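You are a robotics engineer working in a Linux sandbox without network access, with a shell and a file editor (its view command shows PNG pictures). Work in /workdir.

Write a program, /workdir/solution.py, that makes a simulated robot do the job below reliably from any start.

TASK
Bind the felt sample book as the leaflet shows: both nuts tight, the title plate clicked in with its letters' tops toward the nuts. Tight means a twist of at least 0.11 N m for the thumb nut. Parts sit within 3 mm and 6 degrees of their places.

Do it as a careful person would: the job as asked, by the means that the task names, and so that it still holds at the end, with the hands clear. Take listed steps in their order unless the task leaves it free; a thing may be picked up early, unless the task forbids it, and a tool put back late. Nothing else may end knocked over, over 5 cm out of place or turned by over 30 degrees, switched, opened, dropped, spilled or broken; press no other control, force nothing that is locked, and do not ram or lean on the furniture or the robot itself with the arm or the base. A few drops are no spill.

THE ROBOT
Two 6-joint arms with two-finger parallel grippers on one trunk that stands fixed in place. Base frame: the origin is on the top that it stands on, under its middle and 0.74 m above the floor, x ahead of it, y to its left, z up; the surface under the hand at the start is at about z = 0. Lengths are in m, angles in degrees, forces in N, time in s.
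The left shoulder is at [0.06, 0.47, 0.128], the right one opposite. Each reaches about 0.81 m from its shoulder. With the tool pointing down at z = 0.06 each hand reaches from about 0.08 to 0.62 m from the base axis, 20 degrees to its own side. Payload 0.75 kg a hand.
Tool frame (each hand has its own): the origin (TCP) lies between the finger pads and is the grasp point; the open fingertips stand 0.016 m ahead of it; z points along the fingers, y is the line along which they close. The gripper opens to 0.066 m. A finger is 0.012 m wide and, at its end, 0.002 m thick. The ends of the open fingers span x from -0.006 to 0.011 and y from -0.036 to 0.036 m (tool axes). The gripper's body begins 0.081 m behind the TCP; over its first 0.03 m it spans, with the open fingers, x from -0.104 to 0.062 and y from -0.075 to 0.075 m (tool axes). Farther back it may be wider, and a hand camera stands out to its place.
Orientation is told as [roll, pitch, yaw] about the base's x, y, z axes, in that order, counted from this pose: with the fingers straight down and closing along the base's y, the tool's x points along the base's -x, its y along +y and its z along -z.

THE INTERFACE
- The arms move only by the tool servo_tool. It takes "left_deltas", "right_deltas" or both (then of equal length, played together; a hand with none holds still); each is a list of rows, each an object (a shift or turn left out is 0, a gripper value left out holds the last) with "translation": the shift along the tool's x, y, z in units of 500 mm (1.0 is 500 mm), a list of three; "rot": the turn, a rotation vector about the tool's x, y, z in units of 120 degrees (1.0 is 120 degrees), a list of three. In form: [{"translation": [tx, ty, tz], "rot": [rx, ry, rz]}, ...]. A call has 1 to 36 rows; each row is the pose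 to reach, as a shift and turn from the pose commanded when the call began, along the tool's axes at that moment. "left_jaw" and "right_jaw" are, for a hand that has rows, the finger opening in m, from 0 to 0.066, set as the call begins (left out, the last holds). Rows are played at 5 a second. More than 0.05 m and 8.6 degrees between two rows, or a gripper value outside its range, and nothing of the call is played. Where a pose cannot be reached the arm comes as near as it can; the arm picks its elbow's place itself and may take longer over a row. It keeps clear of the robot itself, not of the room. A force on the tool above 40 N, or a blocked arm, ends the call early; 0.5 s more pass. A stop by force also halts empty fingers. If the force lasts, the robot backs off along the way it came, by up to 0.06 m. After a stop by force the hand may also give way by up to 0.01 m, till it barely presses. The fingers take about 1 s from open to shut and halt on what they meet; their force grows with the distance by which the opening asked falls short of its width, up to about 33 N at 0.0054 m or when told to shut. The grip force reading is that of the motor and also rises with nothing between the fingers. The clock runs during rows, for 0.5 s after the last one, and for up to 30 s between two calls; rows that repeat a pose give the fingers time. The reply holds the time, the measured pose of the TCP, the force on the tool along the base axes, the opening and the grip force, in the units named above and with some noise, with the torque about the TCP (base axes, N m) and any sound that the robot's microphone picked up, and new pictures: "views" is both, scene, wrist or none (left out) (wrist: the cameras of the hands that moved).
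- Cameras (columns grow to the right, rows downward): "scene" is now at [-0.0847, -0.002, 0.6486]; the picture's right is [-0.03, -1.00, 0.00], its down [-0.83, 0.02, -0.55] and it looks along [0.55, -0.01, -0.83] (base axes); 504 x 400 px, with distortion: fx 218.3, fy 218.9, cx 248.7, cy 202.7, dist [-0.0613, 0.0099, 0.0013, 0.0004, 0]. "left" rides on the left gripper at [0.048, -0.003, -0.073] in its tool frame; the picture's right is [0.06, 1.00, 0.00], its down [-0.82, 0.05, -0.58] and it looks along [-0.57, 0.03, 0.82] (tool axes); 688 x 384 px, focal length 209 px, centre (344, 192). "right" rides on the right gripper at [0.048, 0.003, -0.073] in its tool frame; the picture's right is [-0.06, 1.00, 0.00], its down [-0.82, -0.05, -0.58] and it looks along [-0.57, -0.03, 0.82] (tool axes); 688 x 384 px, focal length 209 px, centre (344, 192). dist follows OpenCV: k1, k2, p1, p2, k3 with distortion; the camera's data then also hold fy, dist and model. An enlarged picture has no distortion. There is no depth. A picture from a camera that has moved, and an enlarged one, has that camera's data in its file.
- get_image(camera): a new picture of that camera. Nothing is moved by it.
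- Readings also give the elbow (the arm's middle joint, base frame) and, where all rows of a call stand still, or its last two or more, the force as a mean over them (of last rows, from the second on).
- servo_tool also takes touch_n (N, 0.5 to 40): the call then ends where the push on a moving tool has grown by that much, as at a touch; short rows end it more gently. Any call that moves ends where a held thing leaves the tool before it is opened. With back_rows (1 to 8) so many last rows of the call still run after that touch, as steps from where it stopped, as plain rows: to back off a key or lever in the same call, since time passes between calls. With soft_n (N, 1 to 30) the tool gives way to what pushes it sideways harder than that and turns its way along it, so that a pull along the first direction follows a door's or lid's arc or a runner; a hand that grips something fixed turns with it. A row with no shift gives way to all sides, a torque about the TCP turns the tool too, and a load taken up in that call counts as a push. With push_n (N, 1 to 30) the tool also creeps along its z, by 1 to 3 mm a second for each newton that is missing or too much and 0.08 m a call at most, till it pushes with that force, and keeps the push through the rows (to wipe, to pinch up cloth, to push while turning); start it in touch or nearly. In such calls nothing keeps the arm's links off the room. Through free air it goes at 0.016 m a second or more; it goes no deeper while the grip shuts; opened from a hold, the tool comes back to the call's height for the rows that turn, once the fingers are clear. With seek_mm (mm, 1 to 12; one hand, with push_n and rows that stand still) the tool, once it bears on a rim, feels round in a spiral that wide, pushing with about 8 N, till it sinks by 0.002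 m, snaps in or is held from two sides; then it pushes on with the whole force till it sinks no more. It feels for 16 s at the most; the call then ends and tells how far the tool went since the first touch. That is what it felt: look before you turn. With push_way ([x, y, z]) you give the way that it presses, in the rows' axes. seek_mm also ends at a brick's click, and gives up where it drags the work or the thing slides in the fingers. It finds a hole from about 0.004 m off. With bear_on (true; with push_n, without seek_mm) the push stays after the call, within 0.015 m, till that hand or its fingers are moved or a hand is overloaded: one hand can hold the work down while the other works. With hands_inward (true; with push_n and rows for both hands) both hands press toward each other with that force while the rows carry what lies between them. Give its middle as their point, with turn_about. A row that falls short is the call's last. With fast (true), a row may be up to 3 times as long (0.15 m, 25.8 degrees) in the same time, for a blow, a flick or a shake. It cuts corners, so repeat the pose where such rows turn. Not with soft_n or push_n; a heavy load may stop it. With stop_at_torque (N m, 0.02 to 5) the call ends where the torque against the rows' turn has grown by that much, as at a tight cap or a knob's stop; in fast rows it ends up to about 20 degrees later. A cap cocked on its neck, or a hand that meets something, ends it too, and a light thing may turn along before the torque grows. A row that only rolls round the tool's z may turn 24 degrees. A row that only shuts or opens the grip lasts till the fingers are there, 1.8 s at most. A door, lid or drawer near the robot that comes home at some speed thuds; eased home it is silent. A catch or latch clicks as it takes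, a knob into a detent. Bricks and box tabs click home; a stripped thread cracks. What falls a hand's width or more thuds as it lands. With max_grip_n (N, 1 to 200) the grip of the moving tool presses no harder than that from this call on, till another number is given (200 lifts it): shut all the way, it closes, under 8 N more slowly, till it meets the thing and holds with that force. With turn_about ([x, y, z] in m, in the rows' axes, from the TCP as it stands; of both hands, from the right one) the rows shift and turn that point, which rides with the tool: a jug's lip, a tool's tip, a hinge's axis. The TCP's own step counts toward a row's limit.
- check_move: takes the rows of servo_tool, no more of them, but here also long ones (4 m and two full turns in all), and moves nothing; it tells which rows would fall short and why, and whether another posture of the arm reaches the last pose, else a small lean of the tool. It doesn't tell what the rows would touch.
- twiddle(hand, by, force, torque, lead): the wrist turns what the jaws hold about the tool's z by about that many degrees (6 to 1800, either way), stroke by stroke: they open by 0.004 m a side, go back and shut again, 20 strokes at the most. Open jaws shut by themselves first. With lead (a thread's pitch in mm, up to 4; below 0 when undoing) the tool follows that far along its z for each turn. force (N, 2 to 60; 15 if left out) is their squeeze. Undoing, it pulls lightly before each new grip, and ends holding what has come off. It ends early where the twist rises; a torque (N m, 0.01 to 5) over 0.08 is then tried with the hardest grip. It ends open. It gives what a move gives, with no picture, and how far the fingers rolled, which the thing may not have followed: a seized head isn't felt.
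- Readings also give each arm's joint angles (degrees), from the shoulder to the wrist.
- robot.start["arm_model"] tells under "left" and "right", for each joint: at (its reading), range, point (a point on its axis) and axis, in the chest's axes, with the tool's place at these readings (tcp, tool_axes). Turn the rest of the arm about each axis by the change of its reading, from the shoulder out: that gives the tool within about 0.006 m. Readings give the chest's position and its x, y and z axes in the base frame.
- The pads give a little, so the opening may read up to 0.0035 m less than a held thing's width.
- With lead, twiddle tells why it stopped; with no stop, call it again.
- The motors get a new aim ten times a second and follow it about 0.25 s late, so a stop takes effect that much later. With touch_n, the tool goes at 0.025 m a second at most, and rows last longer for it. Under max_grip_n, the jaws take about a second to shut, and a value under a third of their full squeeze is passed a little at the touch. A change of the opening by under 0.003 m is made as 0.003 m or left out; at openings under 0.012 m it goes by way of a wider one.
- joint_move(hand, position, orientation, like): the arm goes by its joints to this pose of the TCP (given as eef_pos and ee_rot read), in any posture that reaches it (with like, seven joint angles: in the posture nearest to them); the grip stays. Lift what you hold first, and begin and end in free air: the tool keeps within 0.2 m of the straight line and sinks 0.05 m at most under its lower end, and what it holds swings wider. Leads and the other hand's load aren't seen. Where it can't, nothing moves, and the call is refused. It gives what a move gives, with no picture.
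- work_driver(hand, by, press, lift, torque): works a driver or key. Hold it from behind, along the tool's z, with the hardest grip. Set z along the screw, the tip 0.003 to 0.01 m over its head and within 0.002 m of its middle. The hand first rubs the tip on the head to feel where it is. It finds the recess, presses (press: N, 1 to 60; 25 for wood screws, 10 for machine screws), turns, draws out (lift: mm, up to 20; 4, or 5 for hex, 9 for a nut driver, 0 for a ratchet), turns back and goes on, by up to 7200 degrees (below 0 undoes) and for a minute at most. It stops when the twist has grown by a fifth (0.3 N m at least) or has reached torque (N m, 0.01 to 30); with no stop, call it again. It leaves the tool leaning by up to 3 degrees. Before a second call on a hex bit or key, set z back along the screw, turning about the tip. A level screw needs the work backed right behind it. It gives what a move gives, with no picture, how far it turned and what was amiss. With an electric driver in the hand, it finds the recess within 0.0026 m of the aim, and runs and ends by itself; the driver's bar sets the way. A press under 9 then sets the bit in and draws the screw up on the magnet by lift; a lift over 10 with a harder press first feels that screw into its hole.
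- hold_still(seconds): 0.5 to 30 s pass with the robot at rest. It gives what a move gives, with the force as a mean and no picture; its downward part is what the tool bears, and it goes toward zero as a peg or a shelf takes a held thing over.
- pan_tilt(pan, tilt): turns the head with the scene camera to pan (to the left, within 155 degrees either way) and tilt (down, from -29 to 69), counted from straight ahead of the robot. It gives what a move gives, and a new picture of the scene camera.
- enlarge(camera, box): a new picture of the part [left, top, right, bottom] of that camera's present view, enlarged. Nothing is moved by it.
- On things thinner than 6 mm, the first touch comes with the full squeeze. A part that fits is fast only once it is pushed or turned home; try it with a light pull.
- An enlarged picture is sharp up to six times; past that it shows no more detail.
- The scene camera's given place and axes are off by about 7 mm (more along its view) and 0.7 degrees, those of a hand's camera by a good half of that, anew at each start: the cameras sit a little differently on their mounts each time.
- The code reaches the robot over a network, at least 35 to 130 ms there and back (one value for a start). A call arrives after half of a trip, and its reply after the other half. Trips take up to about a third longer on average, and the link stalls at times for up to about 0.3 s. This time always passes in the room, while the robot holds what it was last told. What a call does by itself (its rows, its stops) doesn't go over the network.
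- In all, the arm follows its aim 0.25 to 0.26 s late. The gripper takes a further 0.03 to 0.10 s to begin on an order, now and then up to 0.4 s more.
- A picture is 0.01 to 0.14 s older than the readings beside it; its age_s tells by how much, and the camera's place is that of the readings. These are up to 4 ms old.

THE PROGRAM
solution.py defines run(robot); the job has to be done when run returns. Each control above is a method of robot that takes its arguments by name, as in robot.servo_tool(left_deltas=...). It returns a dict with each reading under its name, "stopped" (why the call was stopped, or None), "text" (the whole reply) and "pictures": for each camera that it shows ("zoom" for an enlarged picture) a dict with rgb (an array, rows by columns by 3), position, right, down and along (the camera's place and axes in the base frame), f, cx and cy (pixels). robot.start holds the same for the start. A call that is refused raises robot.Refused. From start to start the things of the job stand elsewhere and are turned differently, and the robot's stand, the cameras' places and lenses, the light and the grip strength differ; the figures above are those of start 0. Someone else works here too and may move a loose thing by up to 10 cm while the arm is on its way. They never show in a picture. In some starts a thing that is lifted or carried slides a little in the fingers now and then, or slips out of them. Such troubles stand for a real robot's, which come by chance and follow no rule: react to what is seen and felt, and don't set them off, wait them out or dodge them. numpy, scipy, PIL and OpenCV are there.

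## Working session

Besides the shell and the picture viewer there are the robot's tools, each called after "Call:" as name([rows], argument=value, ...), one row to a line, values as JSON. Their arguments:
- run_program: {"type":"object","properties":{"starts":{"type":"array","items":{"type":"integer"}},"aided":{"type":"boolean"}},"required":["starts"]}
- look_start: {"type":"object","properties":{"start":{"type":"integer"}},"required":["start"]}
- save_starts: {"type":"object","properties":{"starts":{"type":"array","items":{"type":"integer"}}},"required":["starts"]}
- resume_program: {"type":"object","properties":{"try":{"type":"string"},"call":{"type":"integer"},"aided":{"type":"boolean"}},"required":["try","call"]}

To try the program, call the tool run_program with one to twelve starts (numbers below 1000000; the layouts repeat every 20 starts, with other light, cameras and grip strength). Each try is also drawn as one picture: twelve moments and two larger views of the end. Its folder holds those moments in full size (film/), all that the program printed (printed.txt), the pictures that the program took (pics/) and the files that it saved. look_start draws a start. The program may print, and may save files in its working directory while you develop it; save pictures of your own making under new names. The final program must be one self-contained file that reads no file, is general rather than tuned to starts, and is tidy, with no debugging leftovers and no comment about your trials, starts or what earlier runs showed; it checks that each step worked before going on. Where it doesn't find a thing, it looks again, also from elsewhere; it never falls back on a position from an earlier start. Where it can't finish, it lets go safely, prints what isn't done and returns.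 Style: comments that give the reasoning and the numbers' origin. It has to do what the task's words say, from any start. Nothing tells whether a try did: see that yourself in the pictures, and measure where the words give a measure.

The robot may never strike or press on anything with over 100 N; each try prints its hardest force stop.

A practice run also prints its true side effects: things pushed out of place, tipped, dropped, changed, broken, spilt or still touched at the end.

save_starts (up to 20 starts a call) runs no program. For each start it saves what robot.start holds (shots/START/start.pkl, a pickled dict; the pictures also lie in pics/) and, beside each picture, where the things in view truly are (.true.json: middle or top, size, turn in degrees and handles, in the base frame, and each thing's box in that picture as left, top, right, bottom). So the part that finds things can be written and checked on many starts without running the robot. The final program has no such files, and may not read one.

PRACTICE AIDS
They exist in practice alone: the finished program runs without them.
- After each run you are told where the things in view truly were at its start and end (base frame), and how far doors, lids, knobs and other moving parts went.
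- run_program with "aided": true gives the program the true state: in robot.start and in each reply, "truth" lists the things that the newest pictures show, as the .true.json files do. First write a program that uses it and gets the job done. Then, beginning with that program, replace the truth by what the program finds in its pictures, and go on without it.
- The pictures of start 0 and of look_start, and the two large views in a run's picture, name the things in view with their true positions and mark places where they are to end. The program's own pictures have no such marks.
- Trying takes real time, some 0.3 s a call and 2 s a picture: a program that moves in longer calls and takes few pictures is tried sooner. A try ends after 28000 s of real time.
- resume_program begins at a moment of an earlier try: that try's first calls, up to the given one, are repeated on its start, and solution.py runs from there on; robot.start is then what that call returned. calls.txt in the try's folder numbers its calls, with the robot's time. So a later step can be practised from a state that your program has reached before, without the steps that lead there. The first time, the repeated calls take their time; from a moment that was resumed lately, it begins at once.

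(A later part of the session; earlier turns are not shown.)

```bash
cd /workdir && sed -n 420,830p src/d_job.py
```

```text
            self.book_shows(arm, IN_NEST)  # this tells how it sits in the fingers
            arm.move(raised(nest, 0.009) @ inverse(arm.grip), pace=4 * MM)
            aligned = leeway_of([0.35, 0.35, 1], [0.6, 1.5, 0.25])
            arm.settle(raised(nest, 0.006), arm.grip, aligned, tries=20)
            arm.nudge(nest, arm.grip, aligned, touching=True)
            # It may have landed on a corner again; rubbed round in a small circle, it drops in.
            circle = [pose(at=3 * MM * spin[0]) for spin in turn(np.outer(np.arange(8), UP) * 60 * DEG)] + [np.eye(4)]
            arm.move(*[shift @ nest @ inverse(arm.grip) for shift in circle], pace=2 * MM, touching=True, bear=2)
            self.release(arm)

    def release(self, arm, rise=0.04):
        """Open by 3.5 mm a side, more than the hand strays as it rises, and draw straight up."""
        part, arm.held = arm.held, None
        part.T, part.rides = arm.tool() @ arm.grip, None
        if part in self.kit.spacers:  # so much would push the felt that stands 3 mm beside it: get above that first
            arm.hold(2, jaw=part.width + 0.002)
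            arm.move(raised(arm.tool(), 0.005), touching=True)
        arm.hold(2, jaw=part.width + 0.007)
        arm.move(raised(arm.tool(), rise), pace=12 * MM)

    def put_down(self, arm, tool):
        """Let the held part go from 1 mm above a tool pose."""
        self.travel(arm, raised(tool, 0.01))
        arm.move(raised(tool, 0.004), pace=4 * MM)
        arm.settle(raised(tool, 0.001), np.eye(4), leeway_of([3, 3, 1], 2), touching=True)
        self.release(arm)

    def look_at_held(self, arm):
        """Find the held part and the book in one picture, so that the camera's own error drops out."""
        part = arm.held
        part.T = arm.tool() @ arm.grip
        self.kit.disturb()
        was = self.kit.back.T, arm.grip  #D
        found = part in self.look(arm, (part if part in self.kit.pages else self.kit.cover).corners()).found
        print("   back moved", gap(self.kit.back.T, was[0]) / leeway_of(1, 1), "grip", gap(arm.grip, was[1]) / leeway_of(1, 1))  #D
        if not found:
            raise Setback("it is not in the fingers as it should be")

    def offset(self, arm, place):
        """How far the held part is from a place in the back cover's axes."""
        return gap(arm.tool() @ arm.grip, self.kit.back.T @ place)

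    def engage(self, arm, entry, beside, aligned, sink=-0.005, under=-0.002):
        """Lower the held part to `sink` above an entry (back cover's axes); it has to be seen `under` that height.

        It first waits `beside` the entry, where it does not hide it from the camera. Then it is brought
        within the leeway `aligned` just above it, and goes down. If it lands short, it rises and tries anew.
        """
        def over(height, aside):
            return arm.arched(self.kit.back.T @ pose(at=aside) @ entry, height)

        def show(what):  #D
            print("  ", what, self.offset(arm, entry) / leeway_of(1, 1), arm.reply[f"{arm.side}_force"])  #D
#D
        self.travel(arm, over(0.015, beside) @ inverse(arm.grip))
        if not (self.book_checked or self.book_shows(arm, IN_NEST) or self.book_shows(arm, JOLTED)):
            raise Setback("the book is not where it was")
        for k in range(6):
            aside = 0.6 * MM * spiral(k)  # the pictures may be a millimetre off
            arm.move(over(0.007, beside) @ inverse(arm.grip), pace=8 * MM)
            self.look_at_held(arm)
            show("beside")  #D
            arm.move(over(0.004, aside) @ inverse(arm.grip), pace=8 * MM)
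            arm.settle(over(0.0025, aside), arm.grip, aligned, tries=25)
            show("aligned")  #D
            for _ in range(3):  # a step down lands within about 1.5 mm
                arm.nudge(over(sink, aside), arm.grip, aligned * [0.9, 0.9, 1.7, 2.5, 2, 0.9], touching=True)
                show("engaged")  #D
                if self.offset(arm, entry)[2] < sink + 0.0025:
                    break
            if self.offset(arm, entry)[2] < under:
                self.look_at_held(arm)
                show("seen")  #D
                if self.offset(arm, entry)[2] < under:
                    return
            touched = arm.tool()
            arm.move(raised(touched, 0.008), touching=True)
            if arm.held in self.kit.nuts and not self.book_shows(arm, IN_NEST):
                show("bitten")  #D
                return arm.move(touched, pace=4 * MM, touching=True)  # it has bitten after all, and lifts the book
        raise Setback("it does not go on")

    def check_seat(self, part):
        """The part has to show in its seat, and the cover not 2 mm above it, where the posts widen."""
        for spread in (IN_NEST, JOLTED):
            self.kit.bind(part)
            self.kit.back.spread = spread
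            if part is self.kit.cover:
                part.spread = at_least(part.spread, spread_of([0.1, 0.1, 3], [2, 2, 0.1]))
            view = self.look(self.working, self.kit.back.corners())
            if part in view.found:
                break
        share, off = presence(view, view.things, part), gap(part.T, self.kit.back.T @ part.seat)
        print("  lies", part in view.found, f"{share:.2f}", off / leeway_of(1, 1))  #D
        if share < 0.6 or part is self.kit.cover and off[2] > 0.7 * MM:  # most of its face has to show its colour
            part.rides = None
            raise Setback("it does not lie in its seat")

    # ------------------------------------------------------------ the pages

    def add_page(self, page):
        """Thread a leaf, a spacer or the front cover onto the posts."""
        if self.kit.hangs(page) and not page.misses:  # a grip on it would tip the book
            page.misses = 1
            self.shove(page, apply(page.T, [0.003, 0, page.rise]), self.kit.back.T[:3, 0], -0.008 * UP)
            raise Setback("it hung on the posts")
        if self.kit.seated(page):  # it may have fallen into place
            with suppress(Setback):
                return self.check_seat(page)
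        tips = pose(at=POST_TOP * UP)
        arm = self.take(page, raised(tips, 0.002))
        beside = np.array([-0.01 - page.width / 4, 0, 0])  # a wider page hides more of the book's spine
        # Half a millimetre of play; 0.35 degrees of yaw take half of that at the holes, 40 mm out.
        self.engage(arm, tips, beside, leeway_of([0.45, 0.45, 1.2], [0.8, 1.5, 0.35]))
        self.slide_down(arm, page, tips)
        self.release(arm)
        self.check_seat(page)

    def slide_down(self, arm, page, tips):
        """Lead a page down the posts. Off centre, it catches where they widen, and is then tried a little aside.

        It is let go 2.5 mm above its seat, where the fingers are clear of the felt under it.
        """
        def below(depth, centred=LEDGE):
            return arm.arched(self.kit.back.T @ pose(at=aside - centred * UP) @ tips, centred - depth)

        def sinks(goal, enough):
            for _ in range(2):
                if -self.offset(arm, tips)[2] < enough:
                    arm.nudge(goal, arm.grip, straight, touching=True)
                    show("ledge" if enough == past else "down")  #D
            return -self.offset(arm, tips)[2] >= past

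        def show(what):  #D
            print("  ", what, self.offset(arm, tips) / leeway_of(1, 1), arm.reply[f"{arm.side}_force"])  #D
#D
        seat = POST_TOP - page.seat[2, 3]
        past, straight = min(LEDGE + 0.002, seat - 0.0007), leeway_of([0.4, 0.4, 2], [2, 3, 0.3])
        for k in range(10):
            aside = 0.25 * MM * spiral(k)  # this close, the pictures may be half a millimetre off
            arm.settle(below(0.006), arm.grip, leeway_of([0.6, 0.6, 2.5], [1.2, 2, 0.45]), tries=8, touching=True)
            show("centred")  #D
            if sinks(below(min(0.015, seat + 0.001)), past):
                end = below(seat - 0.0025, centred=seat - 0.0025)
                if -self.offset(arm, tips)[2] < seat - 0.007:
                    arm.move(end @ inverse(arm.grip), pace=4 * MM, touching=True)
                if sinks(end, seat - 0.005):
                    return
            arm.nudge(below(0.006), arm.grip, straight, touching=True)
            self.look_at_held(arm)
        raise Setback("it catches on the posts")

    # ------------------------------------------------------------ the nuts

    def spun(self, arm, tool):
        """The turns that give a tool pose every heading, first the one with the wrist toward its shoulder."""
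        handy = unit(np.cross(UP, tool[:3, 3] - arm.points[0]))
        facing = turn(UP * (np.arctan2(*handy[1::-1]) - np.arctan2(*tool[1::-1, 1])))
        return [spin @ facing for spin in SPINS]

    def turn_up(self, nut):
        """Turn a tipped nut upward as far as the hand may lean, and set it down in the open.

        That is 80 degrees at best: an upturned nut then falls on its side, and from there upright.
        """
        def tilt_left(grip, lean):
            rot = crosswise(1, lean) @ grip[:3, :3].T
            return round(np.arccos(np.clip(rot[2, 2], -1, 1)) / (10 * DEG)), rot

        leans = (0, 20, -20, 33, 43, -37)  # farther, and the hand's body would touch the board
        plans = [(*tilt_left(grip, lean), arm, grip) for arm, grip in self.nut_grips(nut, leans) for lean in leans]
        for _, rot, arm, grip in sorted(plans, key=lambda plan: plan[0]):
            # By now the leaves are gone, and the board is bare between their rails.
            spot = apply(self.kit.board.T, [-0.02, arm.sign * 0.175, BOARD_TOP - (nut.shape() @ rot[2]).min() + 1 * MM])
            goals = [pose(spin @ rot, spot) for spin in self.spun(arm, pose(rot, spot) @ grip)]
            plan = self.choose(nut, [(arm, grip)], lambda arm, grip: goals)
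            if plan:
                self.pick(arm, nut, grip)
                self.put_down(arm, plan[2] @ inverse(arm.grip))
                raise Setback("it lay tipped and has been turned")
        raise Setback("no grip reaches it")

    def add_nut(self, nut):
        if not self.kit.seated(nut):
            self.start_nut(nut)
        self.check_seat(nut)
        self.checkpoint("nut on")  #D
        self.tighten(nut)

    def start_nut(self, nut):
        """Stand a nut on the nearer free post."""
        if nut.T[2, 2] < np.cos(15 * DEG):
            self.turn_up(nut)
        taken = [np.sign(other.seat[1, 3]) for other in self.kit.nuts if other.rides is self.kit.back]
        tip = min((np.array([x * MM, y * MM, POST_TOP]) for x, y, _ in HOLES if np.sign(y) not in taken),
                  key=lambda tip: np.linalg.norm(apply(self.kit.back.T, tip) - nut.T[:3, 3]))

        def goals(arm, grip):
            at = apply(self.kit.back.T, tip)
            return [pose(spin, at) for spin in self.spun(arm, pose(at=at) @ grip)]

        plan = self.choose(nut, self.nut_grips(nut, (0, 15, 28, 40)), goals)
        if plan is None:
            raise Setback("no grip reaches it")
        arm, grip, goal = plan
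        entry = inverse(self.kit.back.T) @ goal
        nut.seat = raised(entry, -LEAD_IN)
        self.pick(arm, nut, grip)
        aside = -0.012 * unit(np.cross(UP, (entry @ grip)[:3, 1]))
        # A nut that has missed stands on the post's tip, so any depth that a picture can tell is enough.
        self.engage(arm, entry, aside, leeway_of([0.4, 0.4, 1.2], [1, 1, 10]), under=-0.0007)
        self.release(arm, rise=0.02)

    def tighten(self, nut):
        """Run a nut down in strokes of the last joint alone, so that the hand stays over the post.

        It counts as tight when two new grips have each met the twist TIGHT within 55 degrees,
        which the pads' give and the wrist's lag take up.
        """
        def around(aside=0):
            # The finger ends go just past the head, but stay above the plate's frame, which they sweep over.
            post = apply(self.kit.back.T @ nut.seat, 0.0035 * UP) + aside
            post[2] = max(post[2], self.kit.cover.corners()[:, 2].max() + 0.0035)
            upright = pose(pointing(unit(np.cross(UP, post - arm.points[0])), 0), post)
            return np.r_[arm.solve(upright, arm.easy)[:5], STROKE]

        def look():
            self.kit.disturb()
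            view = self.look(arm)
            if nut not in view.found and presence(view, view.things, nut) < 0.6:
                raise Setback("it is not on its post")
            nut.seat[2, 3] = (inverse(self.kit.back.T) @ nut.T)[2, 3]
            return view

        def check_book():
            """Only the nest keeps the book from turning with the nut."""
            if not ((self.kit.cover in look().found or self.book_shows(arm, JOLTED)) and self.kit.nested()):
                raise Setback("the book has left its nest")

        arm, friction, snug, proofs = self.by_nearness(nut.T)[0], [], False, 0
        self.travel(arm, raised(arm.tool(around()), 0.022), jaw=0.03)
        look()
        for k in range(6):  # an idle stroke shows the wrist's friction, and its axis in the pictures
            arm.roll(-STROKE / 3)
            friction.append(arm.twist())
            if k % 2:
                self.look(arm)
        print("   friction", np.array(friction), arm.errors[MOUNT] / leeway_of(1, 1))  #D
        arm.roll(2 * STROKE)
        check_book()
        arm.move(arm.tool(around()), pace=8 * MM)
        for _ in range(45):  # the thread is ten strokes long; the rest allows for empty ones, to centre the hand
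            # Rolling shakes the other joints out of their friction, so the command is mended after it.
            # A snug nut could slip off the pads' edge, so it is then taken nearer to their middle.
            goal = around(-0.5 * snug * arm.tool()[:3, :3] @ PAD)
            miss = gap(arm.tool(goal), arm.tool())[:3]
            aim = np.r_[(arm.aim + 0.7 * (goal - arm.q))[:5], STROKE]
            if np.linalg.norm(miss[:2]) > 2 * MM or not -3 * MM < miss[2] < 1.7 * MM:
                arm.play([aim])
                arm.roll(-STROKE)
                print("   dry", miss / MM)  #D
            else:
                arm.play([aim], jaw=0)
                if arm.opening < nut.width - 4 * MM:
                    raise Setback("the fingers missed it")
                twists, step, start, steady = [0.0], 8 * DEG, arm.tool(), True
                arm.aim = aim + arm.bend(4)  # bearing down keeps the light book in its nest
                while arm.aim[5] > -STROKE and twists[-1] < TIGHT and steady:
                    arm.roll(-step)
                    twists.append(arm.twist() - np.mean(friction))
                    step = (8 if max(twists[-3:]) > 0.07 else 33) * DEG  # small steps near the end spare the thread
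                    # A hand that strays by 2.5 mm would drag the book.
                    steady = np.all(np.abs(gap(arm.tool(), start)[:3] + 1.5 * MM * UP) < 2.5 * MM)
                snug = twists[-1] >= TIGHT or snug and arm.aim[5] > STROKE - 55 * DEG
                # A hand that binds against the post can feign a rising twist, but not at once in a new grip.
                proofs += twists[-1] >= TIGHT and arm.aim[5] > STROKE - 55 * DEG and arm.opening > nut.width - 4 * MM
                print(f"   stroke nut {(nut.seat[2, 3] - POST_TOP) / MM:.1f} miss", miss / MM, "went", gap(arm.tool(), start)[:3] / MM, arm.opening, np.array(twists[1:]))  #D
                arm.play([np.r_[aim[:5], arm.aim[5]]])
                arm.hold(1, jaw=0.026)
                nut.seat[2, 3] -= PITCH * (STROKE - arm.q[5]) / (2 * np.pi)
                if proofs == 2:
                    arm.move(raised(arm.tool(), 0.03), pace=8 * MM)
                    look()
                    return
            arm.roll(STROKE - arm.aim[5])
            check_book()
        raise Setback("it does not get tight")

    # ------------------------------------------------------------ the title plate

    def read_letters(self, plate):
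        """Set the plate's x toward its letters' tops, which hold a sixth more ink than their feet (F, T, R)."""
        arm = self.hover(plate.T[:3, 3], 0.05)
        view = arm and self.look(arm, plate.corners())
        if not view or plate not in view.found:
            raise Setback("it is not where it was")
        face = np.array([[(x, y, 5.3) for y in np.arange(-26, 26, 0.25)] for x in np.arange(-8, 8.1, 0.25)]) * MM
        light = sample(view.rgb, view.project(apply(plate.T, face))).mean(-1)
        ink = np.mean(1 - light / light.max(0), axis=1)
        ink = ink[ink >= (ink.max() + ink.min()) / 2]
        print("  ink", ink.mean(), ink[-8:].mean() / ink[:8].mean())  #D
        if ink.mean() < 0.2:  # the letters cover 0.4 of their band
            raise Setback("it lies face down")
        if ink[-8:].mean() < ink[:8].mean():
            plate.T = plate.T @ pose(turn(UP * np.pi))

    def add_plate(self, plate):
        """Lay the plate in its frame, its letters' tops toward the nuts (the back cover's x), and click it in."""
        if self.kit.seated(plate) and self.snapped():
            return self.check_seat(plate)
        self.read_letters(plate)
        rim = raised(plate.seat, 0.002)
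        arm = self.take(plate, rim)
        grip = inverse(arm.grip)
        for k in range(4):
            if k:  # it rests on the frame's rim, near enough to its seat to be taken up there
                plate.T = raised(plate.T, 0.001)
                self.close_on(arm, plate, grip)
            # It goes only 1 mm into its frame unpressed, too little to see: the click will tell.
            self.engage(arm, rim, 0.012 * UP, leeway_of([0.45, 0.45, 1.2], [1, 1.5, 0.6]), sink=-0.0015, under=0.0035)
            self.release(arm, rise=0.025)
            self.check_seat(plate)
            self.click_in(arm, plate)
            self.check_seat(plate)
            if self.snapped():
                return
            print("  no click")  #D
        plate.rides = None
        raise Setback("it does not click")

    def snapped(self):
        """The plate's catch is the only thing here that snaps."""
        return any("snap" in arm.heard for arm in self.arms)

    def click_in(self, arm, plate):
        """Press on the plate's middle with the fingers shut, harder and harder until it snaps."""
        rot = plate.T[:3, :3] @ crosswise(arm.sign)
        tool = pose(rot, apply(plate.T, [0, 0, 0.0065]) - rot @ PAD)  # its face, while it stands 1 mm proud
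        arm.move(raised(tool, 0.02), jaw=0)
        arm.move(raised(tool, 0.004), pace=6 * MM)
        arm.settle(raised(tool, 0.002), np.eye(4), leeway_of([1.2, 1.2, 1], 2))
        arm.nudge(raised(tool, -0.002), np.eye(4), leeway_of([1.2, 1.2, 1], 2), touching=True)
        for force in range(6, 24, 4):
            if not self.snapped():
                arm.press(force)
                print("  press", force, gap(arm.tool(), tool) / leeway_of(1, 1), arm.reply[f"{arm.side}_force"], arm.reply.get("heard"))  #D
        arm.press(0)
        arm.move(raised(tool, 0.025), pace=8 * MM, touching=True)
        arm.hold(2, jaw=gape(plate))

    # ------------------------------------------------------------ the whole

    def withdraw(self):
        """After a setback: lay down what is still held, open, and rise."""
        arm = self.working
        if arm is None:
            return
        arm.hold(2)  # fingers that have lost their load shut meanwhile
        if arm.held and arm.opening > arm.held.width - 4 * MM:
            return self.put_down(arm, arm.taken_from)
        if arm.held:
            arm.held.T, arm.held.rides, arm.held = arm.tool() @ arm.grip, None, None
        arm.hold(2, jaw=min(WIDE_OPEN, arm.opening + 0.009))
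        arm.move(raised(arm.tool(), 0.03), pace=8 * MM)

    def persist(self, step, part):
        """After each setback the part is sought anew, as it may have slipped or been moved, and the book is checked."""
        self.book_checked = False
        for setbacks in range(12):
            try:
                if setbacks:
                    self.withdraw()
                    if part.rides is not self.kit.back:
                        part.lose()
                found = part.T is not None or self.find(part)
                if setbacks or not found or not self.kit.nested():
                    self.nest_book()
                if not (found or self.find(part)):  # a stray book may have hidden it
                    break
                return step(part)
            except Setback as setback:
                print(f"{part.name}: {setback}")
        raise Setback(f"the {part.name} " + ("is nowhere to be seen" if part.T is None else "does not go in place"))


def run(robot):
    """Put the parts in place in the leaflet's order, and leave the hands open and clear of the book."""
    binder, left = Binder(robot), []
    try:
        binder.prepare()
        kit = binder.kit
        left = [(binder.add_page, page) for page in kit.pages] + [(binder.add_nut, nut) for nut in kit.nuts]
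        left.append((binder.add_plate, kit.plate))
        while left:
            print("==", left[0][1].name)  #D
            binder.persist(*left[0])
            binder.checkpoint(left[0][1].name)  #D
            left.pop(0)
        print("The book is bound.")
    except Setback as setback:
        print(f"Stopped: {setback}. Not done:", ", ".join(part.name for _, part in left) or "the whole book")
        with suppress(Setback):
            binder.withdraw()
    if binder.working:
        with suppress(Setback):
            binder.park(binder.working)
```

```bash
cd /workdir && cat src/b_kit.py; cat build.sh; cat /tmp/sub.py
```

```text
# ---------------------------------------------------------------- the kit
# Sizes (mm) and colours were measured in close pictures of the kit. The board's axes:
# x away from the robot, y to the left, origin on the table under its middle. A part with
# holes has its origin on its underside, midway between the holes.
# The rails and the nest are fixed to the board, so once that is found they tell where to look
# first for each part. A part that does not show there is sought all over the board.

TABLE, BOARD, RIM, WOOD = (130, 130, 126), (78, 78, 76), (42, 38, 36), (108, 82, 54)
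CARD, STRIP, BRASS, BLACK = (132, 131, 124), (96, 76, 52), (105, 76, 16), (20, 20, 20)
FELTS = {"green": (34, 82, 34), "blue": (28, 50, 112), "red": (112, 28, 26),
         "yellow": (140, 108, 18), "pink": (130, 72, 86)}  # in the leaflet's order
LEAF_RAILS = [(-72, 175), (108, -175), (108, 175), (-72, -175), (18, 175)]
COVER_RAILS = (18, -175)
SPACER_RAILS = [(-90, 335), (0, 335), (90, 335), (-90, -335), (0, -335)]
HOLES = [(0, 40, 3.3), (0, -40, 3.3)]  # x, y and radius
BOARD_TOP, RAIL_TOP, POST_TOP = 12 * MM, 20 * MM, 42 * MM  # the posts from the back's underside
RESTING = spread_of([0.3, 0.3, 0.15], [0.1, 0.1, 0.15])  # how far a thing at rest may be off
IN_NEST = spread_of([0.7, 0.7, 0.1], [0.1, 0.1, 0.6])  # the back cover has 1 mm of play
JOLTED = spread_of([2, 1, 0.1], [0.1, 0.1, 0.8])  # an opening finger can push it right across that


class Part(Thing):
    """A thing to be handled. T is None while it is lost, and `last` is where it was last known.

    It is gripped across `width` at `middle`, with the fingers' lowest corner `bite` below
    its underside, and it adds `rise` to the stack.
    """

    play = spread_of([0.35, 0.35, 0.4], [0.2, 0.6, 0.35])  # 6 mm holes on 5 mm posts
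    near_seat = 3 * MM  # the task's tolerance
    yaw_step, look_alike = 4, (0, np.pi)  # a search's step in degrees, and the headings that it confuses
    # How it may lie, as (head start in edges met, tilt, spread): flat is the likeliest.
    postures = [(10, np.zeros(3), spread_of([3, 3, 0.2], [0.2, 0.2, 3]))] + [
        (0, np.array([x, y, 0]) * DEG, spread_of(5, [6, 10, 4]))
        for x, y in [*product((0, -14, 14), (0, -25, 25)), (0, -50), (0, 50), (0, -75), (0, 75)]]

    def __init__(self, name, solids, T, middle, width, rise, bite=1.7):
        super().__init__(name, solids, T, RESTING)
        self.middle, self.width, self.rise, self.bite = np.array(middle) * MM, width * MM, rise * MM, bite * MM
        self.last, self.home = T[:3, 3], T @ pose(at=self.middle)  # home: on its rails
        self.seat = None  # its place in the back cover's axes
        self.misses = 0  # how often in a row the fingers failed to get it

    def lose(self):
        if self.T is not None:
            self.T, self.last, self.rides = None, self.T[:3, 3], None


class Nut(Part):
    """A thumb nut: round, 18 mm wide and 13 mm high. It may stand either way up, lie on its side or lean."""

    play = spread_of([0.15, 0.15, 1], 0.5)
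    near_seat = 8 * MM  # beside the post it would lie farther off; on it, it must never be lifted
    yaw_step, look_alike = 360, (0,)
    postures = [(5, np.array([tilt, 0, 0]), spread_of([3, 3, 0.2], 0.2)) for tilt in (0, np.pi)] + [
        (0, np.array([np.cos(way), np.sin(way), 0]) * tilt * DEG, spread_of([3, 3, 1], 12))
        for tilt in (90, 55, 135) for way in np.arange(10) * np.pi / 5]

    def __init__(self, near):
        super().__init__("thumb nut", nut_solids(), near, (0, 0, 8.1), 18, 13)
        self.lose()  # the nuts have no fixed place


def board_solids():
    """The table, the board with its rim, each part's rails, two pegs and the nest."""
    solids = [box((-600, 600), (-900, 900), (-10, 0), TABLE, edges=False),
              box((-140, 140), (-415, 415), (0, 12), RIM),
              box((-136, 136), (-415, 415), (11, 12.5), BOARD),
              box((141, 400), (-260, 260), (0, 0.5), 0.6 * np.array(TABLE), edges=False)]  # in the leaflet's shade
    for s in (-1, 1):
        for x, y in SPACER_RAILS:
            solids.append(box((x - 14, x + 14), (y + s * 46, y + s * 54), (12, 20), WOOD))
        for x, y in LEAF_RAILS + [COVER_RAILS]:
            solids.append(box((x - 34.5, x - 8.5), (y + s * 41, y + s * 49), (12, 20), WOOD))
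        solids.append(box((86, 114), (s * 12, s * 20), (12, 20), WOOD))
        solids.append(drum(35, s * 40, [(2, 12), (2, 19)], 0.8 * np.array(WOOD), sides=12))
        for t in (-1, 1):  # the corners of the nest
            solids.append(box((t * 28.3 - 60, t * 36 - 60), (s * 55.7, s * 77), (12, 15), WOOD))
            solids.append(box((t * 14.7 - 60, t * 36 - 60), (s * 69.3, s * 77), (12, 15), WOOD))
    return solids


def leaflet_solids():
    """The leaflet leans back just behind the board. It stands loose, so no hand may touch it."""
    return [Solid([(x, y, z) for x, z in ((162, 0), (172, 0), (358, 266), (348, 266)) for y in (-230, 230)],
                  TABLE, edges=False)]


def leaf_solids(number, felt):
    """The card, its felt, and its tab, which steps along the edge from leaf to leaf."""
    return [box((-44, 8), (-57, 65), (0, 2), CARD, holes=HOLES),
            box((-40.8, -11.1), (-52.8, 61), (1.5, 4.6), felt),
            box((8 - 10.4 * number, -2.4 - 10.4 * number), (-68, -57), (0, 2), felt, edges=False)]


def cover_solids():
    """The front cover with the brass frame that takes the title plate."""
    frame = [box((-27 + s * 10.4, -27 + s * 12.1), (-28.3, 36.3), (2, 5), BRASS) for s in (-1, 1)]
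    frame += [box((-39.1, -14.9), (4 + s * 30.5, 4 + s * 32.3), (2, 5), BRASS) for s in (-1, 1)]
    return [box((-44, 8), (-57, 65), (0, 3), (20, 54, 52), holes=HOLES)] + frame


def back_solids():
    posts = [drum(0, y, [(2.5, 4), (2.5, 40.9), (1.6, 42)], BRASS) for _, y, _ in HOLES]
    return [box((-46, 10), (-69, 69), (0, 4.8), (34, 36, 42))] + posts


def nut_solids():
    """Collar, cone, knurled head and top, and the bore's two dark mouths. The head mirrors the dark ground."""
    return [drum(0, 0, [(6.2, 0), (6.2, 2)], BRASS),
            drum(0, 0, [(6.2, 1.8), (8.9, 3.8)], BRASS, sides=24),
            drum(0, 0, [(8.9, 3.8), (8.9, 11.9)], 0.75 * np.array(BRASS), sides=24),
            drum(0, 0, [(8.9, 11.9), (7.7, 13)], BRASS, sides=24),
            *[drum(0, 0, [(r, z - 0.03), (r, z + 0.03)], (40, 28, 8)) for r, z in ((3.5, 0), (2.7, 13))]]


def finger_solids(opening):
    """The fingers, from the middle of their ends: true to shape for 20 mm, masked beyond."""
    solids = []
    for s in (-1, 1):
        def level(z, xs, ys):
            return [(x, s * (opening / MM / 2 + y), z) for x in xs for y in ys]
        solids += [Solid(level(0, (-1.25, 8.85), (0, 1.55)) + level(-20, (-8.8, 12.6), (2.1, 10.6)), BLACK),
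                   Solid(level(-15, (-7.7, 12.3), (1, 9)) + level(-80, (-37, 25), (5, 42)), None),
                   Solid(level(-58, (-19, 28), (16, 110)) + level(-85, (-19, 28), (16, 110)), None)]
    return solids


@lru_cache
def hand_solids(narrow, wide):
    """The room that the hand takes while its fingers go between two openings, with 1.5 mm to spare."""
    solids = [box((-104, 62), (-75, 75), (-127, -97), None), box((-45, 45), (-45, 45), (-230, -127), None),
              box((28, 67), (-25, 25), (-110, -76), None)]  # body, wrist and camera
    for s in (-1, 1):
        def level(z, xs, thickness):
            return [(x, s * y, z) for x in xs for y in (narrow / MM / 2, wide / MM / 2 + thickness)]
        solids += [Solid(level(0, (-2.7, 10.3), 3) + level(-20, (-10.3, 14.1), 12), None),
                   Solid(level(-20, (-10.3, 14.1), 12) + level(-85, (-38, 28), 43), None)]
    return solids


class Kit:
    """Everything on the board, where it is believed to be."""

    def __init__(self, T):
        def at(x, y, z=RAIL_TOP / MM):
            return T @ pose(at=np.array([x, y, z]) * MM)
        self.board = Thing("board", board_solids(), T)
        self.leaflet = Thing("leaflet", leaflet_solids(), T)
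        self.back = Part("back cover", back_solids(), at(-42, 0, 12), (-18, 0, 0), 56, 5, bite=-1)
        self.nest = self.back.T
        self.pages = []  # bottom to top, as the leaflet shows them
        for number, (colour, felt) in enumerate(FELTS.items()):
            self.pages += [
                Part(f"{colour} leaf", leaf_solids(number, felt), at(*LEAF_RAILS[number]), (-18, 0, 0), 52, 2),
                Part(f"spacer {number + 1}", [box((-8, 8), (-57, 57), (0, 2.9), STRIP, holes=HOLES)],
                     at(*SPACER_RAILS[number]), (0, 0, 0), 16, 3)]
        self.spacers = self.pages[1::2]
        self.cover = Part("front cover", cover_solids(), at(*COVER_RAILS), (-18, 0, 0), 52, 3, bite=0.4)
        self.pages.append(self.cover)
        for page, height in zip(self.pages, np.cumsum([part.rise for part in [self.back, *self.pages]])):
            page.seat = pose(at=height * UP)
        self.plate = Part("title plate", [box((-10.3, 10.3), (-30.5, 30.5), (0, 5.3), (135, 135, 132))],
                          at(100, 0), (0, 0, 0), 20, 6, bite=-1.8)
        self.plate.seat = self.cover.seat @ pose(at=np.array([-27, 4, 3]) * MM)
        self.nuts = [Nut(at(60, 0)), Nut(at(60, 0))]

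    def things(self):
        """All whose place is known."""
        things = (self.board, self.leaflet, self.back, *self.pages, self.plate, *self.nuts)
        return [t for t in things if t.T is not None and (t.rides is not self.back or self.back.T is not None)]

    def bound(self):
        return [t for t in self.things() if t.rides is self.back]

    def book(self):
        """The back cover and what is bound to it as one part, with its middle on its top."""
        solids = [Solid(apply(part.seat, solid.corners) / MM, solid.colour,
                        edges=len(solid.edges) > 0 and part.spread is not None)
                  for part in self.bound() for solid in part.solids]
        height = sum(part.rise for part in self.bound() if part in self.pages) + self.back.rise
        return Part("book", self.back.solids + solids, self.back.T, (-18, 0, height / MM), 56, 0)

    def nested(self):
        """Whether the book is in its nest, allowing for the play there and for the pictures' error."""
        return np.abs(self.back.corners() - apply(self.nest, self.back.shape())).max() < 2.5 * MM

    def seated(self, part):
        """Whether the part lies in its seat, in any way round that has the same shape."""
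        if part.seat is None:
            return False
        there = apply(self.back.T @ part.seat, part.shape())
        return np.linalg.norm(part.corners()[:, None] - there, axis=2).min(1).max() < part.near_seat

    def hangs(self, page):
        """Whether a page is jammed aslant with both holes on the posts."""
        holes = np.array(HOLES) * [MM, MM, 0]
        there = apply(inverse(self.back.T) @ page.T, holes)
        return page.T[2, 2] < np.cos(8 * DEG) and np.abs(np.abs(there) - np.abs(holes))[:, :2].max() < 2.5 * MM

    def bind(self, part):
        """From now on the part is taken to lie in its seat and to move with the back cover."""
        part.T, part.rides = self.back.T @ part.seat, self.back
        self.disturb()

    def disturb(self):
        """After a touch the book may stand anywhere in its play, and its upper parts in theirs."""
        self.back.spread = IN_NEST
        buried = [t for t in self.bound() if t in self.pages][:-2]  # too little of these shows to fit them
        for part in self.bound():
            part.T, part.spread = self.back.T @ part.seat, None if part in buried else part.play

    def within(self, points):
        """The space where parts are sought: the board and the table around it, up to the leaflet."""
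        local = apply(inverse(self.board.T), points)
        return (local[..., 0] > -0.26) & (local[..., 0] < 0.172) & (np.abs(local[..., 1]) < 0.5)
#!/bin/bash
cd /workdir
if [ "$1" = final ]; then
  cat src/a_vision.py src/b_kit.py src/c_arm.py src/d_job.py | grep -v '#D$' > solution.py
else
  cat src/a_vision.py src/b_kit.py src/c_arm.py src/d_job.py tools/tail.py $1 > solution.py
fi
python -m py_compile solution.py
def sub(f,a,b,n=1):
    f='/workdir/src/'+{'a':'a_vision','b':'b_kit','c':'c_arm','d':'d_job'}[f]+'.py'
    s=open(f).read(); assert s.count(a)>=1,(f,a); assert n==0 or s.count(a)==n,(f,a,s.count(a)); open(f,'w').write(s.replace(a,b))
def between(f,a,b,new):
    f='/workdir/src/'+{'a':'a_vision','b':'b_kit','c':'c_arm','d':'d_job'}[f]+'.py'
    s=open(f).read(); assert s.count(a)==1,(f,a,s.count(a)); i=s.index(a); j=s.index(b,i+len(a)) if b else len(s); open(f,'w').write(s[:i]+new+s[j:])
```

```bash
cd /workdir && cat tools/jolt.py; cat tools/nest.py; ls runs/062* | head -30; python tools/jolt.py 062 2>&1 | tail -40
```

```text
import pickle,glob,sys,re,numpy as np,collections
np.set_printoptions(suppress=True,precision=1,linewidth=220)
exec(''.join(open(f'/workdir/src/{n}.py').read() for n in ('a_vision','b_kit')))
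shape=Thing('',back_solids(),np.eye(4)).shape()
R=collections.defaultdict(list)
for d in sorted(sum([glob.glob(f'/workdir/runs/{p}_*') for p in sys.argv[1:]],[])):
    if not glob.glob(d+'/trace.txt') or not glob.glob(d+'/log.pkl'): continue
    L=pickle.load(open(d+'/log.pkl','rb'))['looks']
    lines=open(d+'/trace.txt').read().split('\n'); name=None
    for i,l in enumerate(lines):
        if l.startswith('=='): name=l[3:]
        if l.startswith('  lies') and ('spacer' in name or 'leaf' in name or 'cover' in name):
            j=i-1; ns=[]
            while lines[j].startswith('  look'): ns.append(int(lines[j].split()[1])); j-=1
            h=re.search(r'\[(.*?)\]',lines[j])
            if not h or not lines[j].split()[0] in('down','ledge'): continue
            z=float(h[1].split()[2])
            a,b=L[ns[-1]-1]['things']['back cover'],L[ns[0]]['things']['back cover']
            R[name].append((len(ns),np.abs(apply(a,shape)-apply(b,shape)).max()*1e3,(b[0,3]-a[0,3])*1e3,z))
for k,v in R.items():
    v=np.array(v); print(k.ljust(12),len(v),'two looks',(v[:,0]>1).sum(),'moved',np.percentile(v[:,1],[50,90,100]),'dx',np.percentile(v[:,2],[0,10,50,90,100]),'z',np.percentile(v[:,3],[0,10,50,90,100]))
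import pickle,glob,sys,re,numpy as np
np.set_printoptions(suppress=True,precision=1,linewidth=220)
exec(''.join(open(f'/workdir/src/{n}.py').read() for n in ('a_vision','b_kit')))
shape=Thing('',back_solids(),np.eye(4)).shape()
for d in sorted(sum([glob.glob(f'/workdir/runs/{p}_*') for p in sys.argv[1:]],[])):
    try: L=pickle.load(open(d+'/log.pkl','rb'))['looks']
    except Exception as e: continue
    if not glob.glob(d+'/trace.txt'): continue
    cps=[(int(m[1]),m[2]) for m in re.finditer(r'CHECKPOINT (\d+) (.*)',open(d+'/trace.txt').read())]
    off=[]
    for l in L:
        t=l['things']
        if 'back cover' not in t: continue
        nest=t['board']@pose(at=(-.042,0,.012))
        off.append((l['call'],np.abs(apply(t['back cover'],shape)-apply(nest,shape)).max()*1e3))
    off=np.array(off)
    at=[off[off[:,0]<=c][-1,1] for c,_ in cps if (off[:,0]<=c).any()]
    mx=off[off[:,0]>([c for c,n in cps if n=='front cover']+[1e9])[0]]
    print(d[-12:],np.array(at),'after cover max %.1f'%(mx[:,1].max() if len(mx) else -1))
runs/062_start220:
calls.txt
film
film.png
log.pkl
look000.jpg
look001.jpg
look002.jpg
look003.jpg
look004.jpg
look005.jpg
look006.jpg
look007.jpg
look008.jpg
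look009.jpg
look010.jpg
look011.jpg
look012.jpg
look013.jpg
look014.jpg
look015.jpg
look016.jpg
look017.jpg
look018.jpg
look019.jpg
look020.jpg
look021.jpg
look022.jpg
look023.jpg
look024.jpg
green leaf   12 two looks 0 moved [0.9 1.2 1.3] dx [-0.5 -0.4  0.5  0.8  1. ] z [-33.2 -17.8 -14.6 -13.5 -12.9]
spacer 1     12 two looks 0 moved [0.6 1.1 1.4] dx [-0.6 -0.6 -0.1  0.3  0.5] z [-17.5 -17.4 -15.5 -14.4 -12.8]
blue leaf    12 two looks 0 moved [0.6 0.9 1.1] dx [-0.9 -0.7 -0.1  0.3  0.3] z [-16.1 -16.  -14.3 -13.2 -13. ]
spacer 2     12 two looks 1 moved [0.7 1.  1.1] dx [-0.8 -0.8  0.   0.5  0.9] z [-25.4 -17.  -14.5 -13.1 -12.2]
red leaf     12 two looks 0 moved [0.3 0.6 1. ] dx [-0.5 -0.1 -0.   0.3  0.3] z [-25.3 -18.1 -14.3 -13.1 -12.6]
spacer 3     12 two looks 0 moved [0.6 1.1 1.7] dx [-0.5 -0.3  0.3  0.7  0.8] z [-23.7 -16.6 -14.8 -13.7 -12.6]
yellow leaf  12 two looks 0 moved [0.4 0.8 0.8] dx [-0.5 -0.4 -0.1  0.1  0.2] z [-19.3 -17.2 -14.1 -12.5 -12.2]
spacer 4     12 two looks 2 moved [0.7 1.6 1.7] dx [-0.3 -0.1  0.5  1.2  1.4] z [-18.7 -17.6 -16.1 -15.4 -15. ]
pink leaf    11 two looks 0 moved [0.5 0.6 0.9] dx [-0.5 -0.3 -0.1  0.4  0.6] z [-16.3 -15.9 -14.8 -14.  -13.2]
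spacer 5     12 two looks 4 moved [0.7 1.9 2.4] dx [-1.8 -1.1 -0.2  0.9  1.7] z [-14.7 -14.6 -13.6 -12.2 -12. ]
front cover  12 two looks 0 moved [0.3 0.4 0.4] dx [-0.2 -0.2  0.1  0.2  0.2] z [-13.3 -12.9 -12.  -11.4 -11.3]
```

```bash
cd /workdir && cat src/c_arm.py
```

```text
# ---------------------------------------------------------------- an arm

JOINTS = [0, 1, 3, 4, 5, 6]  # the third of the seven readings is no joint
TIPS = pose(at=(0, 0, 16 * MM))  # "tool" below is the middle of the finger ends, 16 mm past the TCP
FINGERS_DOWN = np.diag([-1.0, 1.0, -1.0])
ROLL = np.eye(6)[5]  # the last joint, here counted anticlockwise as seen from behind either hand
SUBSETS = [np.flatnonzero([k >> j & 1 for j in range(6)]) for k in range(1, 64)]

# What lies between an arm's readings and the truth, as standard deviations: the arm's
# stand, its joints' zeros, their flex per metre of lever, the camera's seat on its mount,
# and a rest that changes with the posture.
STAND, ZEROS, FLEX, MOUNT, REST = slice(0, 6), slice(6, 12), slice(12, 18), slice(18, 24), slice(24, 30)
REST_SPREAD = spread_of(0.6, 0.1)
ERROR_SPREAD = block_diag(spread_of([14, 12, 1.5], [0.2, 0.2, 1]),
                          np.diag((np.array([1.5, 1, 1, 3, 2.5, 3, 0.1, 2, 2, 2, 2, 0.1]) * DEG) ** 2),
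                          spread_of([0.6, 0.6, 0.3], 0.5), REST_SPREAD)

# Measured in free air: a joint hangs below its command by SAG per metre of lever, and friction
# holds it STICKING + GRINDING * lever short of there. It lands within about SCATTER.
SAG = np.array([0, 2.05, 1.6, 0, 0, 0]) * DEG
STICKING = np.array([0.2, 0.15, 0.2, 0.16, 0.2, 0.17]) * DEG
GRINDING = np.array([0, 1.4, 1.0, 0, 0, 0]) * DEG
SAG_LOAD = 8  # N on the hand bend the joints as far as SAG
SCATTER = 0.17 * DEG

# The elbow reads 11 degrees when the arm is straight. Plans keep 25 mm of reach in hand for
# the way there and for aligning, and 10 degrees of roll.
STRETCHED, BENT, ROLLED = 16 * DEG, 45 * DEG, 160 * DEG


class Setback(Exception):
    """A step did not work out."""


class Arm:
    """One arm. Poses are true ones: its pictures teach it how far off its readings are."""

    def __init__(self, robot, side):
        self.robot, self.side, self.sign = robot, side, 1 if side == "left" else -1
        start, model = robot.start, robot.start["arm_model"][side]
        chest = pose(np.transpose(start["chest axes"]), start["chest position"])
        self.mirror = np.where(ROLL, -np.sign(np.dot(model["axis"][-1], model["tool_axes"][2])), 1)
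        self.home = np.array(model["at"])[JOINTS] * DEG * self.mirror
        # Commands lead the joints by some degrees, so plans stay 4 short of the stops.
        self.limits = np.sort(np.array(model["range"])[JOINTS] * DEG * self.mirror[:, None]) + [4 * DEG, -4 * DEG]
        self.limits[[2, 4], 0] = STRETCHED  # neither the elbow nor the wrist may flip
        self.points = apply(chest, np.array(model["point"])[JOINTS])
        self.axes = unit(np.array(model["axis"])[JOINTS] @ chest[:3, :3].T) * self.mirror[:, None]
        self.end = chest @ pose(np.transpose(model["tool_axes"]), model["tcp"])
        self.end[:3, :3] = turn(turn_vector(self.end[:3, :3]))
        self.errors, self.spread = np.zeros(len(ERROR_SPREAD)), ERROR_SPREAD.copy()
        self.trim = np.zeros((2, 6))  # learnt extra lead for each joint, going down and going up
        self.held = self.grip = self.taken_from = None  # a part, its pose in the tool's axes, and the tool's then
        self.heard = ""
        self.read(start)
        self.looked_from = self.aim = self.easy = self.q  # the last picture's joints, their command, a seed for plans
        self.sent = self.chain(self.q)[0]
        self.field = View(start["pictures"][side], camera_pose(start["pictures"][side]))
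        self.mount = inverse(self.sent) @ self.field.T
        self.eye = inverse(TIPS) @ self.mount

    def chain(self, q):
        """The TCP as the robot reads it at these joint angles, and its Jacobian."""
        moved, axes, points = np.eye(4), np.empty((6, 3)), np.empty((6, 3))
        for j, rot in enumerate(turn(self.axes * (q - self.home)[:, None])):
            axes[j], points[j] = moved[:3, :3] @ self.axes[j], apply(moved, self.points[j])
            moved = moved @ pose(rot, self.points[j] - rot @ self.points[j])
        T = moved @ self.end
        return T, np.vstack([np.cross(axes, T[:3, 3] - points).T, axes.T])

    def ask(self, control, **arguments):
        try:
            return control(**arguments)
        except self.robot.Refused as refusal:
            raise Setback(refusal) from refusal

    def read(self, reply):
        self.reply, self.opening = reply, reply[f"{self.side}_opening"]
        self.heard += reply.get("heard") or ""
        self.q = np.array(reply[f"{self.side}_joint angles"])[JOINTS] * DEG * self.mirror
        rot = Rotation.from_euler("xyz", reply[f"{self.side}_ee_rot"], degrees=True).as_matrix()
        self.refine(pose(rot @ FINGERS_DOWN, reply[f"{self.side}_eef_pos"]), 1)

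    def refine(self, tcp, trust):
        """The joints read to 0.1 degree only; the TCP's reading refines them about fivefold."""
        T, jacobian = self.chain(self.q)
        weight = 1 / leeway_of(1, 1)
        self.q = self.q + np.linalg.lstsq(np.vstack([jacobian * weight[:, None], np.eye(6) * trust / DEG]),
                                          np.r_[gap(tcp, T) * weight, np.zeros(6)], rcond=None)[0]

    def picture(self, around=None):
        """A picture from the hand, enlarged up to threefold around the points if any are given."""
        if around is None:
            picture = self.ask(self.robot.get_image, camera=self.side)["pictures"][self.side]
        else:
            self.field.T, size = self.camera(), self.field.size
            pixels = self.field.project(around)
            half = size / 2 * np.clip(np.max((np.ptp(pixels, axis=0) + 30) / size), 1 / 3, 1)
            middle = np.clip((pixels.min(0) + pixels.max(0)) / 2, half, size - half)
            box = np.r_[middle - half, middle + half].round().astype(int).tolist()
            picture = self.ask(self.robot.enlarge, camera=self.side, box=box)["pictures"]["zoom"]
        self.refine(camera_pose(picture) @ inverse(self.mount), 0.1)  # a joint may have slipped meanwhile
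        return picture

    def tool(self, q=None, errors=None):
        """Where the finger ends truly are at these joint readings."""
        q, errors = self.q if q is None else q, self.errors if errors is None else errors
        bent = q + errors[ZEROS] + errors[FLEX] * self.chain(q)[1][2]
        return nudged(nudged(np.eye(4), errors[STAND]) @ self.chain(bent)[0] @ TIPS, errors[REST])

    def camera(self, errors=None):
        errors = self.errors if errors is None else errors
        return self.tool(errors=errors) @ nudged(np.eye(4), errors[MOUNT]) @ self.eye

    def camera_doubt(self):
        """How the camera's pose depends on the errors, and its spread before a new picture."""
        keep = np.ones(len(self.errors))  # what was learnt of the rest fades over 40 degrees of the joints' travel
        keep[REST] = np.exp(-np.linalg.norm((self.q - self.looked_from)[:5]) / (40 * DEG) - 0.01)
        self.errors, self.spread, self.looked_from = self.errors * keep, self.spread * np.outer(keep, keep), self.q
        self.spread[REST, REST] += REST_SPREAD * (1 - keep[-1] ** 2)
        now = self.camera()
        slopes = np.column_stack([gap(self.camera(self.errors + 1e-6 * e), now) / 1e-6 for e in np.eye(len(keep))])
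        return slopes, slopes @ self.spread @ slopes.T + spread_of(0.05, 0.02)

    def learn(self, slopes, before, seen_from, after):
        """A Kalman update from where a picture turned out to be taken."""
        gain = self.spread @ slopes.T @ np.linalg.inv(before)
        self.errors = self.errors + gain @ gap(seen_from, self.camera())
        self.spread = self.spread - gain @ (before - after) @ gain.T

    def slopes(self, q, point):
        """The Jacobian of a point that moves with the tool."""
        T, jacobian = self.chain(q + self.errors[ZEROS])
        jacobian[:3] += np.cross(jacobian[3:].T, point - T[:3, 3]).T
        return jacobian

    def arched(self, T, height):
        """T raised along the shoulder's arc, which slopes outward by about one in seven.

        For a plumb step the wrist would have to help, and having less friction it would start first.
        """
        out = T[:3, 3] - [*self.points[0][:2], self.points[1][2]]
        return pose(at=height * (UP - out[2] * (out - out[2] * UP) / np.sum(out[:2] ** 2))) @ T

    def solve(self, goal, q):
        """Joint angles near q that bring the tool to goal. At a joint's limit, the attitude gives way."""
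        left = self.tool(q)[:3, :3].T @ goal[:3, :3]
        q = q - ROLL * np.arctan2(left[1, 0] - left[0, 1], left[0, 0] + left[1, 1])
        weight = 1 / leeway_of(1, 3)
        for _ in range(25):
            T, room = self.tool(q), np.where(ROLL, [[-np.inf], [np.inf]], self.limits.T - q)
            step = lsq_linear(self.slopes(q, T[:3, 3]) * weight[:, None], gap(goal, T) * weight, room, "bvls").x
            q = q + step / max(1, np.abs(step).max() / 0.3)
            if np.abs(step).max() < 1e-4:
                break
        return np.r_[q[:5], np.clip((q[5] + np.pi) % (2 * np.pi) - np.pi, *self.limits[5])]

    def reaches(self, goal):
        """Whether the arm gets there with room to spare."""
        q = self.solve(goal, self.easy)
        inside = q[2] > BENT and q[4] > 2 * STRETCHED and abs(q[5]) < ROLLED
        return inside and np.abs(gap(goal, self.tool(q))).max() < 1e-3

    def command(self, q, way):
        """What to ask of the joints so that they get to q, moving each the given way (-1 to 1)."""
        lever = -self.chain(q)[1][2]
        lead = STICKING + GRINDING * np.abs(lever) + np.where(way > 0, self.trim[1], self.trim[0])
        return q - SAG * lever + way * lead + (1 - np.abs(way)) * (self.trim[1] - self.trim[0]) / 2

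    def rows(self, before, aim):
        """A step of the joints, cut to what rows may do: 50 mm and 8.6 degrees, or 24 of roll alone."""
        step = gap(self.chain(aim)[0], self.chain(before)[0])
        if np.array_equal(aim[:5], before[:5]):
            length = abs(aim[5] - before[5]) / (23 * DEG)
        else:
            length = max(np.linalg.norm(step[:3]) / (45 * MM), np.linalg.norm(step[3:]) / (8.2 * DEG))
        return np.linspace(before, aim, int(length) + 2)[1:]

    def play(self, aims, jaw=None):
        """Send joint commands as rows. Rows count from the last commanded pose, so that is tracked."""
        aims = [row for before, aim in zip([self.aim, *aims], aims) for row in self.rows(before, aim)]
        for first in range(0, len(aims), 36):
            poses = [self.chain(aim)[0] for aim in aims[first:first + 36]]
            steps = [inverse(self.sent) @ T for T in poses]
            call = {f"{self.side}_deltas": [
                {"translation": (D[:3, 3] / 0.5).tolist(), "rot": (turn_vector(D[:3, :3]) / (120 * DEG)).tolist()}
                for D in steps]}
            if jaw is not None:
                call[f"{self.side}_jaw"] = float(jaw)
            self.read(self.ask(self.robot.servo_tool, **call))
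            self.sent, self.aim = poses[-1], aims[first + len(poses) - 1]
            if self.reply["stopped"]:
                self.sent, self.aim = self.chain(self.q)[0], self.q  # a stop leaves the command where the arm is
                raise Setback(self.reply["stopped"])

    def hold(self, rows, jaw=None):
        self.play([self.aim] * rows, jaw)

    def roll(self, by):
        self.play([self.aim + ROLL * by])

    def bend(self, force):
        """What to add to the joints' command so that the hand bears straight down with this force.

        Asking for a deeper pose would push sideways too, through the wrist.
        """
        return -SAG * self.chain(self.q)[1][2] * force / SAG_LOAD

    def press(self, force, rows=3):
        """Bear down with this force from where the hand is."""
        self.play([self.command(self.q, np.sign(self.bend(1))) + self.bend(force)] * rows)

    def twist(self):
        """The torque that resists a clockwise roll."""
        return -np.dot(self.reply[f"{self.side}_torque"], self.chain(self.q)[0][:3, 2])

    def resync(self):
        """A joint move is the one way to give the commanded pose outright; this one stays in place."""
        self.aim = self.command(self.q, np.zeros(6))
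        self.sent = self.chain(self.aim)[0]
        angles = Rotation.from_matrix(self.sent[:3, :3] @ FINGERS_DOWN).as_euler("xyz", degrees=True)
        self.read(self.ask(self.robot.joint_move, hand=self.side, position=self.sent[:3, 3].tolist(),
                           orientation=angles.tolist()))

    def follow(self, path, touching=False, bear=0, jaw=None):
        """Lead the joints along a path, bearing down with `bear` newtons, then ease off to where friction holds."""
        start, goal = self.q, path[-1]
        way = np.clip(np.diff([start, *path], axis=0) / (0.08 * DEG), -1, 1)  # under half the scatter, the lead fades
        aims = [self.command(q, w) + self.bend(bear) for q, w in zip(path, way)]
        idle = np.all(np.array(path) == start, axis=0)
        aims = [np.where(idle, self.aim, aim) for aim in aims + aims[-1:] + [self.command(goal, 0 * goal)]]
        self.play(aims, jaw)
        if not touching:  # in free air, what a joint fell short by is friction: learn a third of it
            for j in np.flatnonzero(np.abs(way[-1]) == 1):
                up = int(way[-1, j] > 0)
                self.trim[up, j] = np.clip(self.trim[up, j] + 0.3 * (goal - self.q)[j] * way[-1, j],
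                                           -STICKING[j], 2 * STICKING[j] + 0.5 * GRINDING[j])

    def move(self, *goals, pace=25 * MM, **options):
        """Straight lines through the goals, at most `pace` and 7 degrees a row.

        The roll is led by its joint, so it goes the way round that keeps within its range.
        """
        path = [self.q]
        for goal in goals:
            first, last = path[-1], self.solve(goal, path[-1])
            if np.linalg.norm(gap(goal, self.tool(last))[:3]) > 3 * MM:
                raise Setback(f"the {self.side} arm cannot reach {goal[:3, 3].round(3)}")
            start, roll = self.tool(first * (1 - ROLL)), last[5] - first[5]
            step = gap(self.tool(last * (1 - ROLL)), start)
            count = int(max(np.linalg.norm(step[:3]) / pace, (np.linalg.norm(step[3:]) + abs(roll)) / (7 * DEG))) + 1
            for share in np.arange(1, count + 1) / count:
                path.append(np.r_[self.solve(nudged(start, step * share), path[-1])[:5], first[5] + share * roll])
        self.follow(path[1:], **options)

    def nudge(self, goal, frame, leeway, touching=False):
        """One small step of tool @ frame toward goal, by the joints that leave the least error.

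        Every joint that moves adds its scatter, so the long levers stay still where they can.
        """
        now = self.tool() @ frame
        slopes, miss = self.slopes(self.q, now[:3, 3]) / leeway[:, None], gap(goal, now) / leeway
        best = None
        for subset in SUBSETS:
            part = slopes[:, subset]
            step = np.linalg.solve(part.T @ part + np.eye(len(subset)) / (4 * DEG) ** 2, part.T @ miss)
            cost = np.sum((part @ step - miss) ** 2) + np.sum(part ** 2) * SCATTER ** 2
            if best is None or cost < best[0]:
                best = cost, subset, step
        q = self.q.copy()
        q[best[1]] += best[2] / max(1, np.abs(best[2]).max() / (4 * DEG))  # what one row may turn
        self.follow([q], touching)

    def settle(self, goal, frame, leeway, tries=12, touching=False):
        """Nudge until within the leeway (shifts and turns about the base's axes).

        A tilt gets twice its leeway, as mending it takes the joints that scatter most.
        """
        for _ in range(tries):
            if np.all(np.abs(gap(goal, self.tool() @ frame)) < leeway * [1, 1, 1, 2, 2, 1]):
                return
            self.nudge(goal, frame, leeway, touching)
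```

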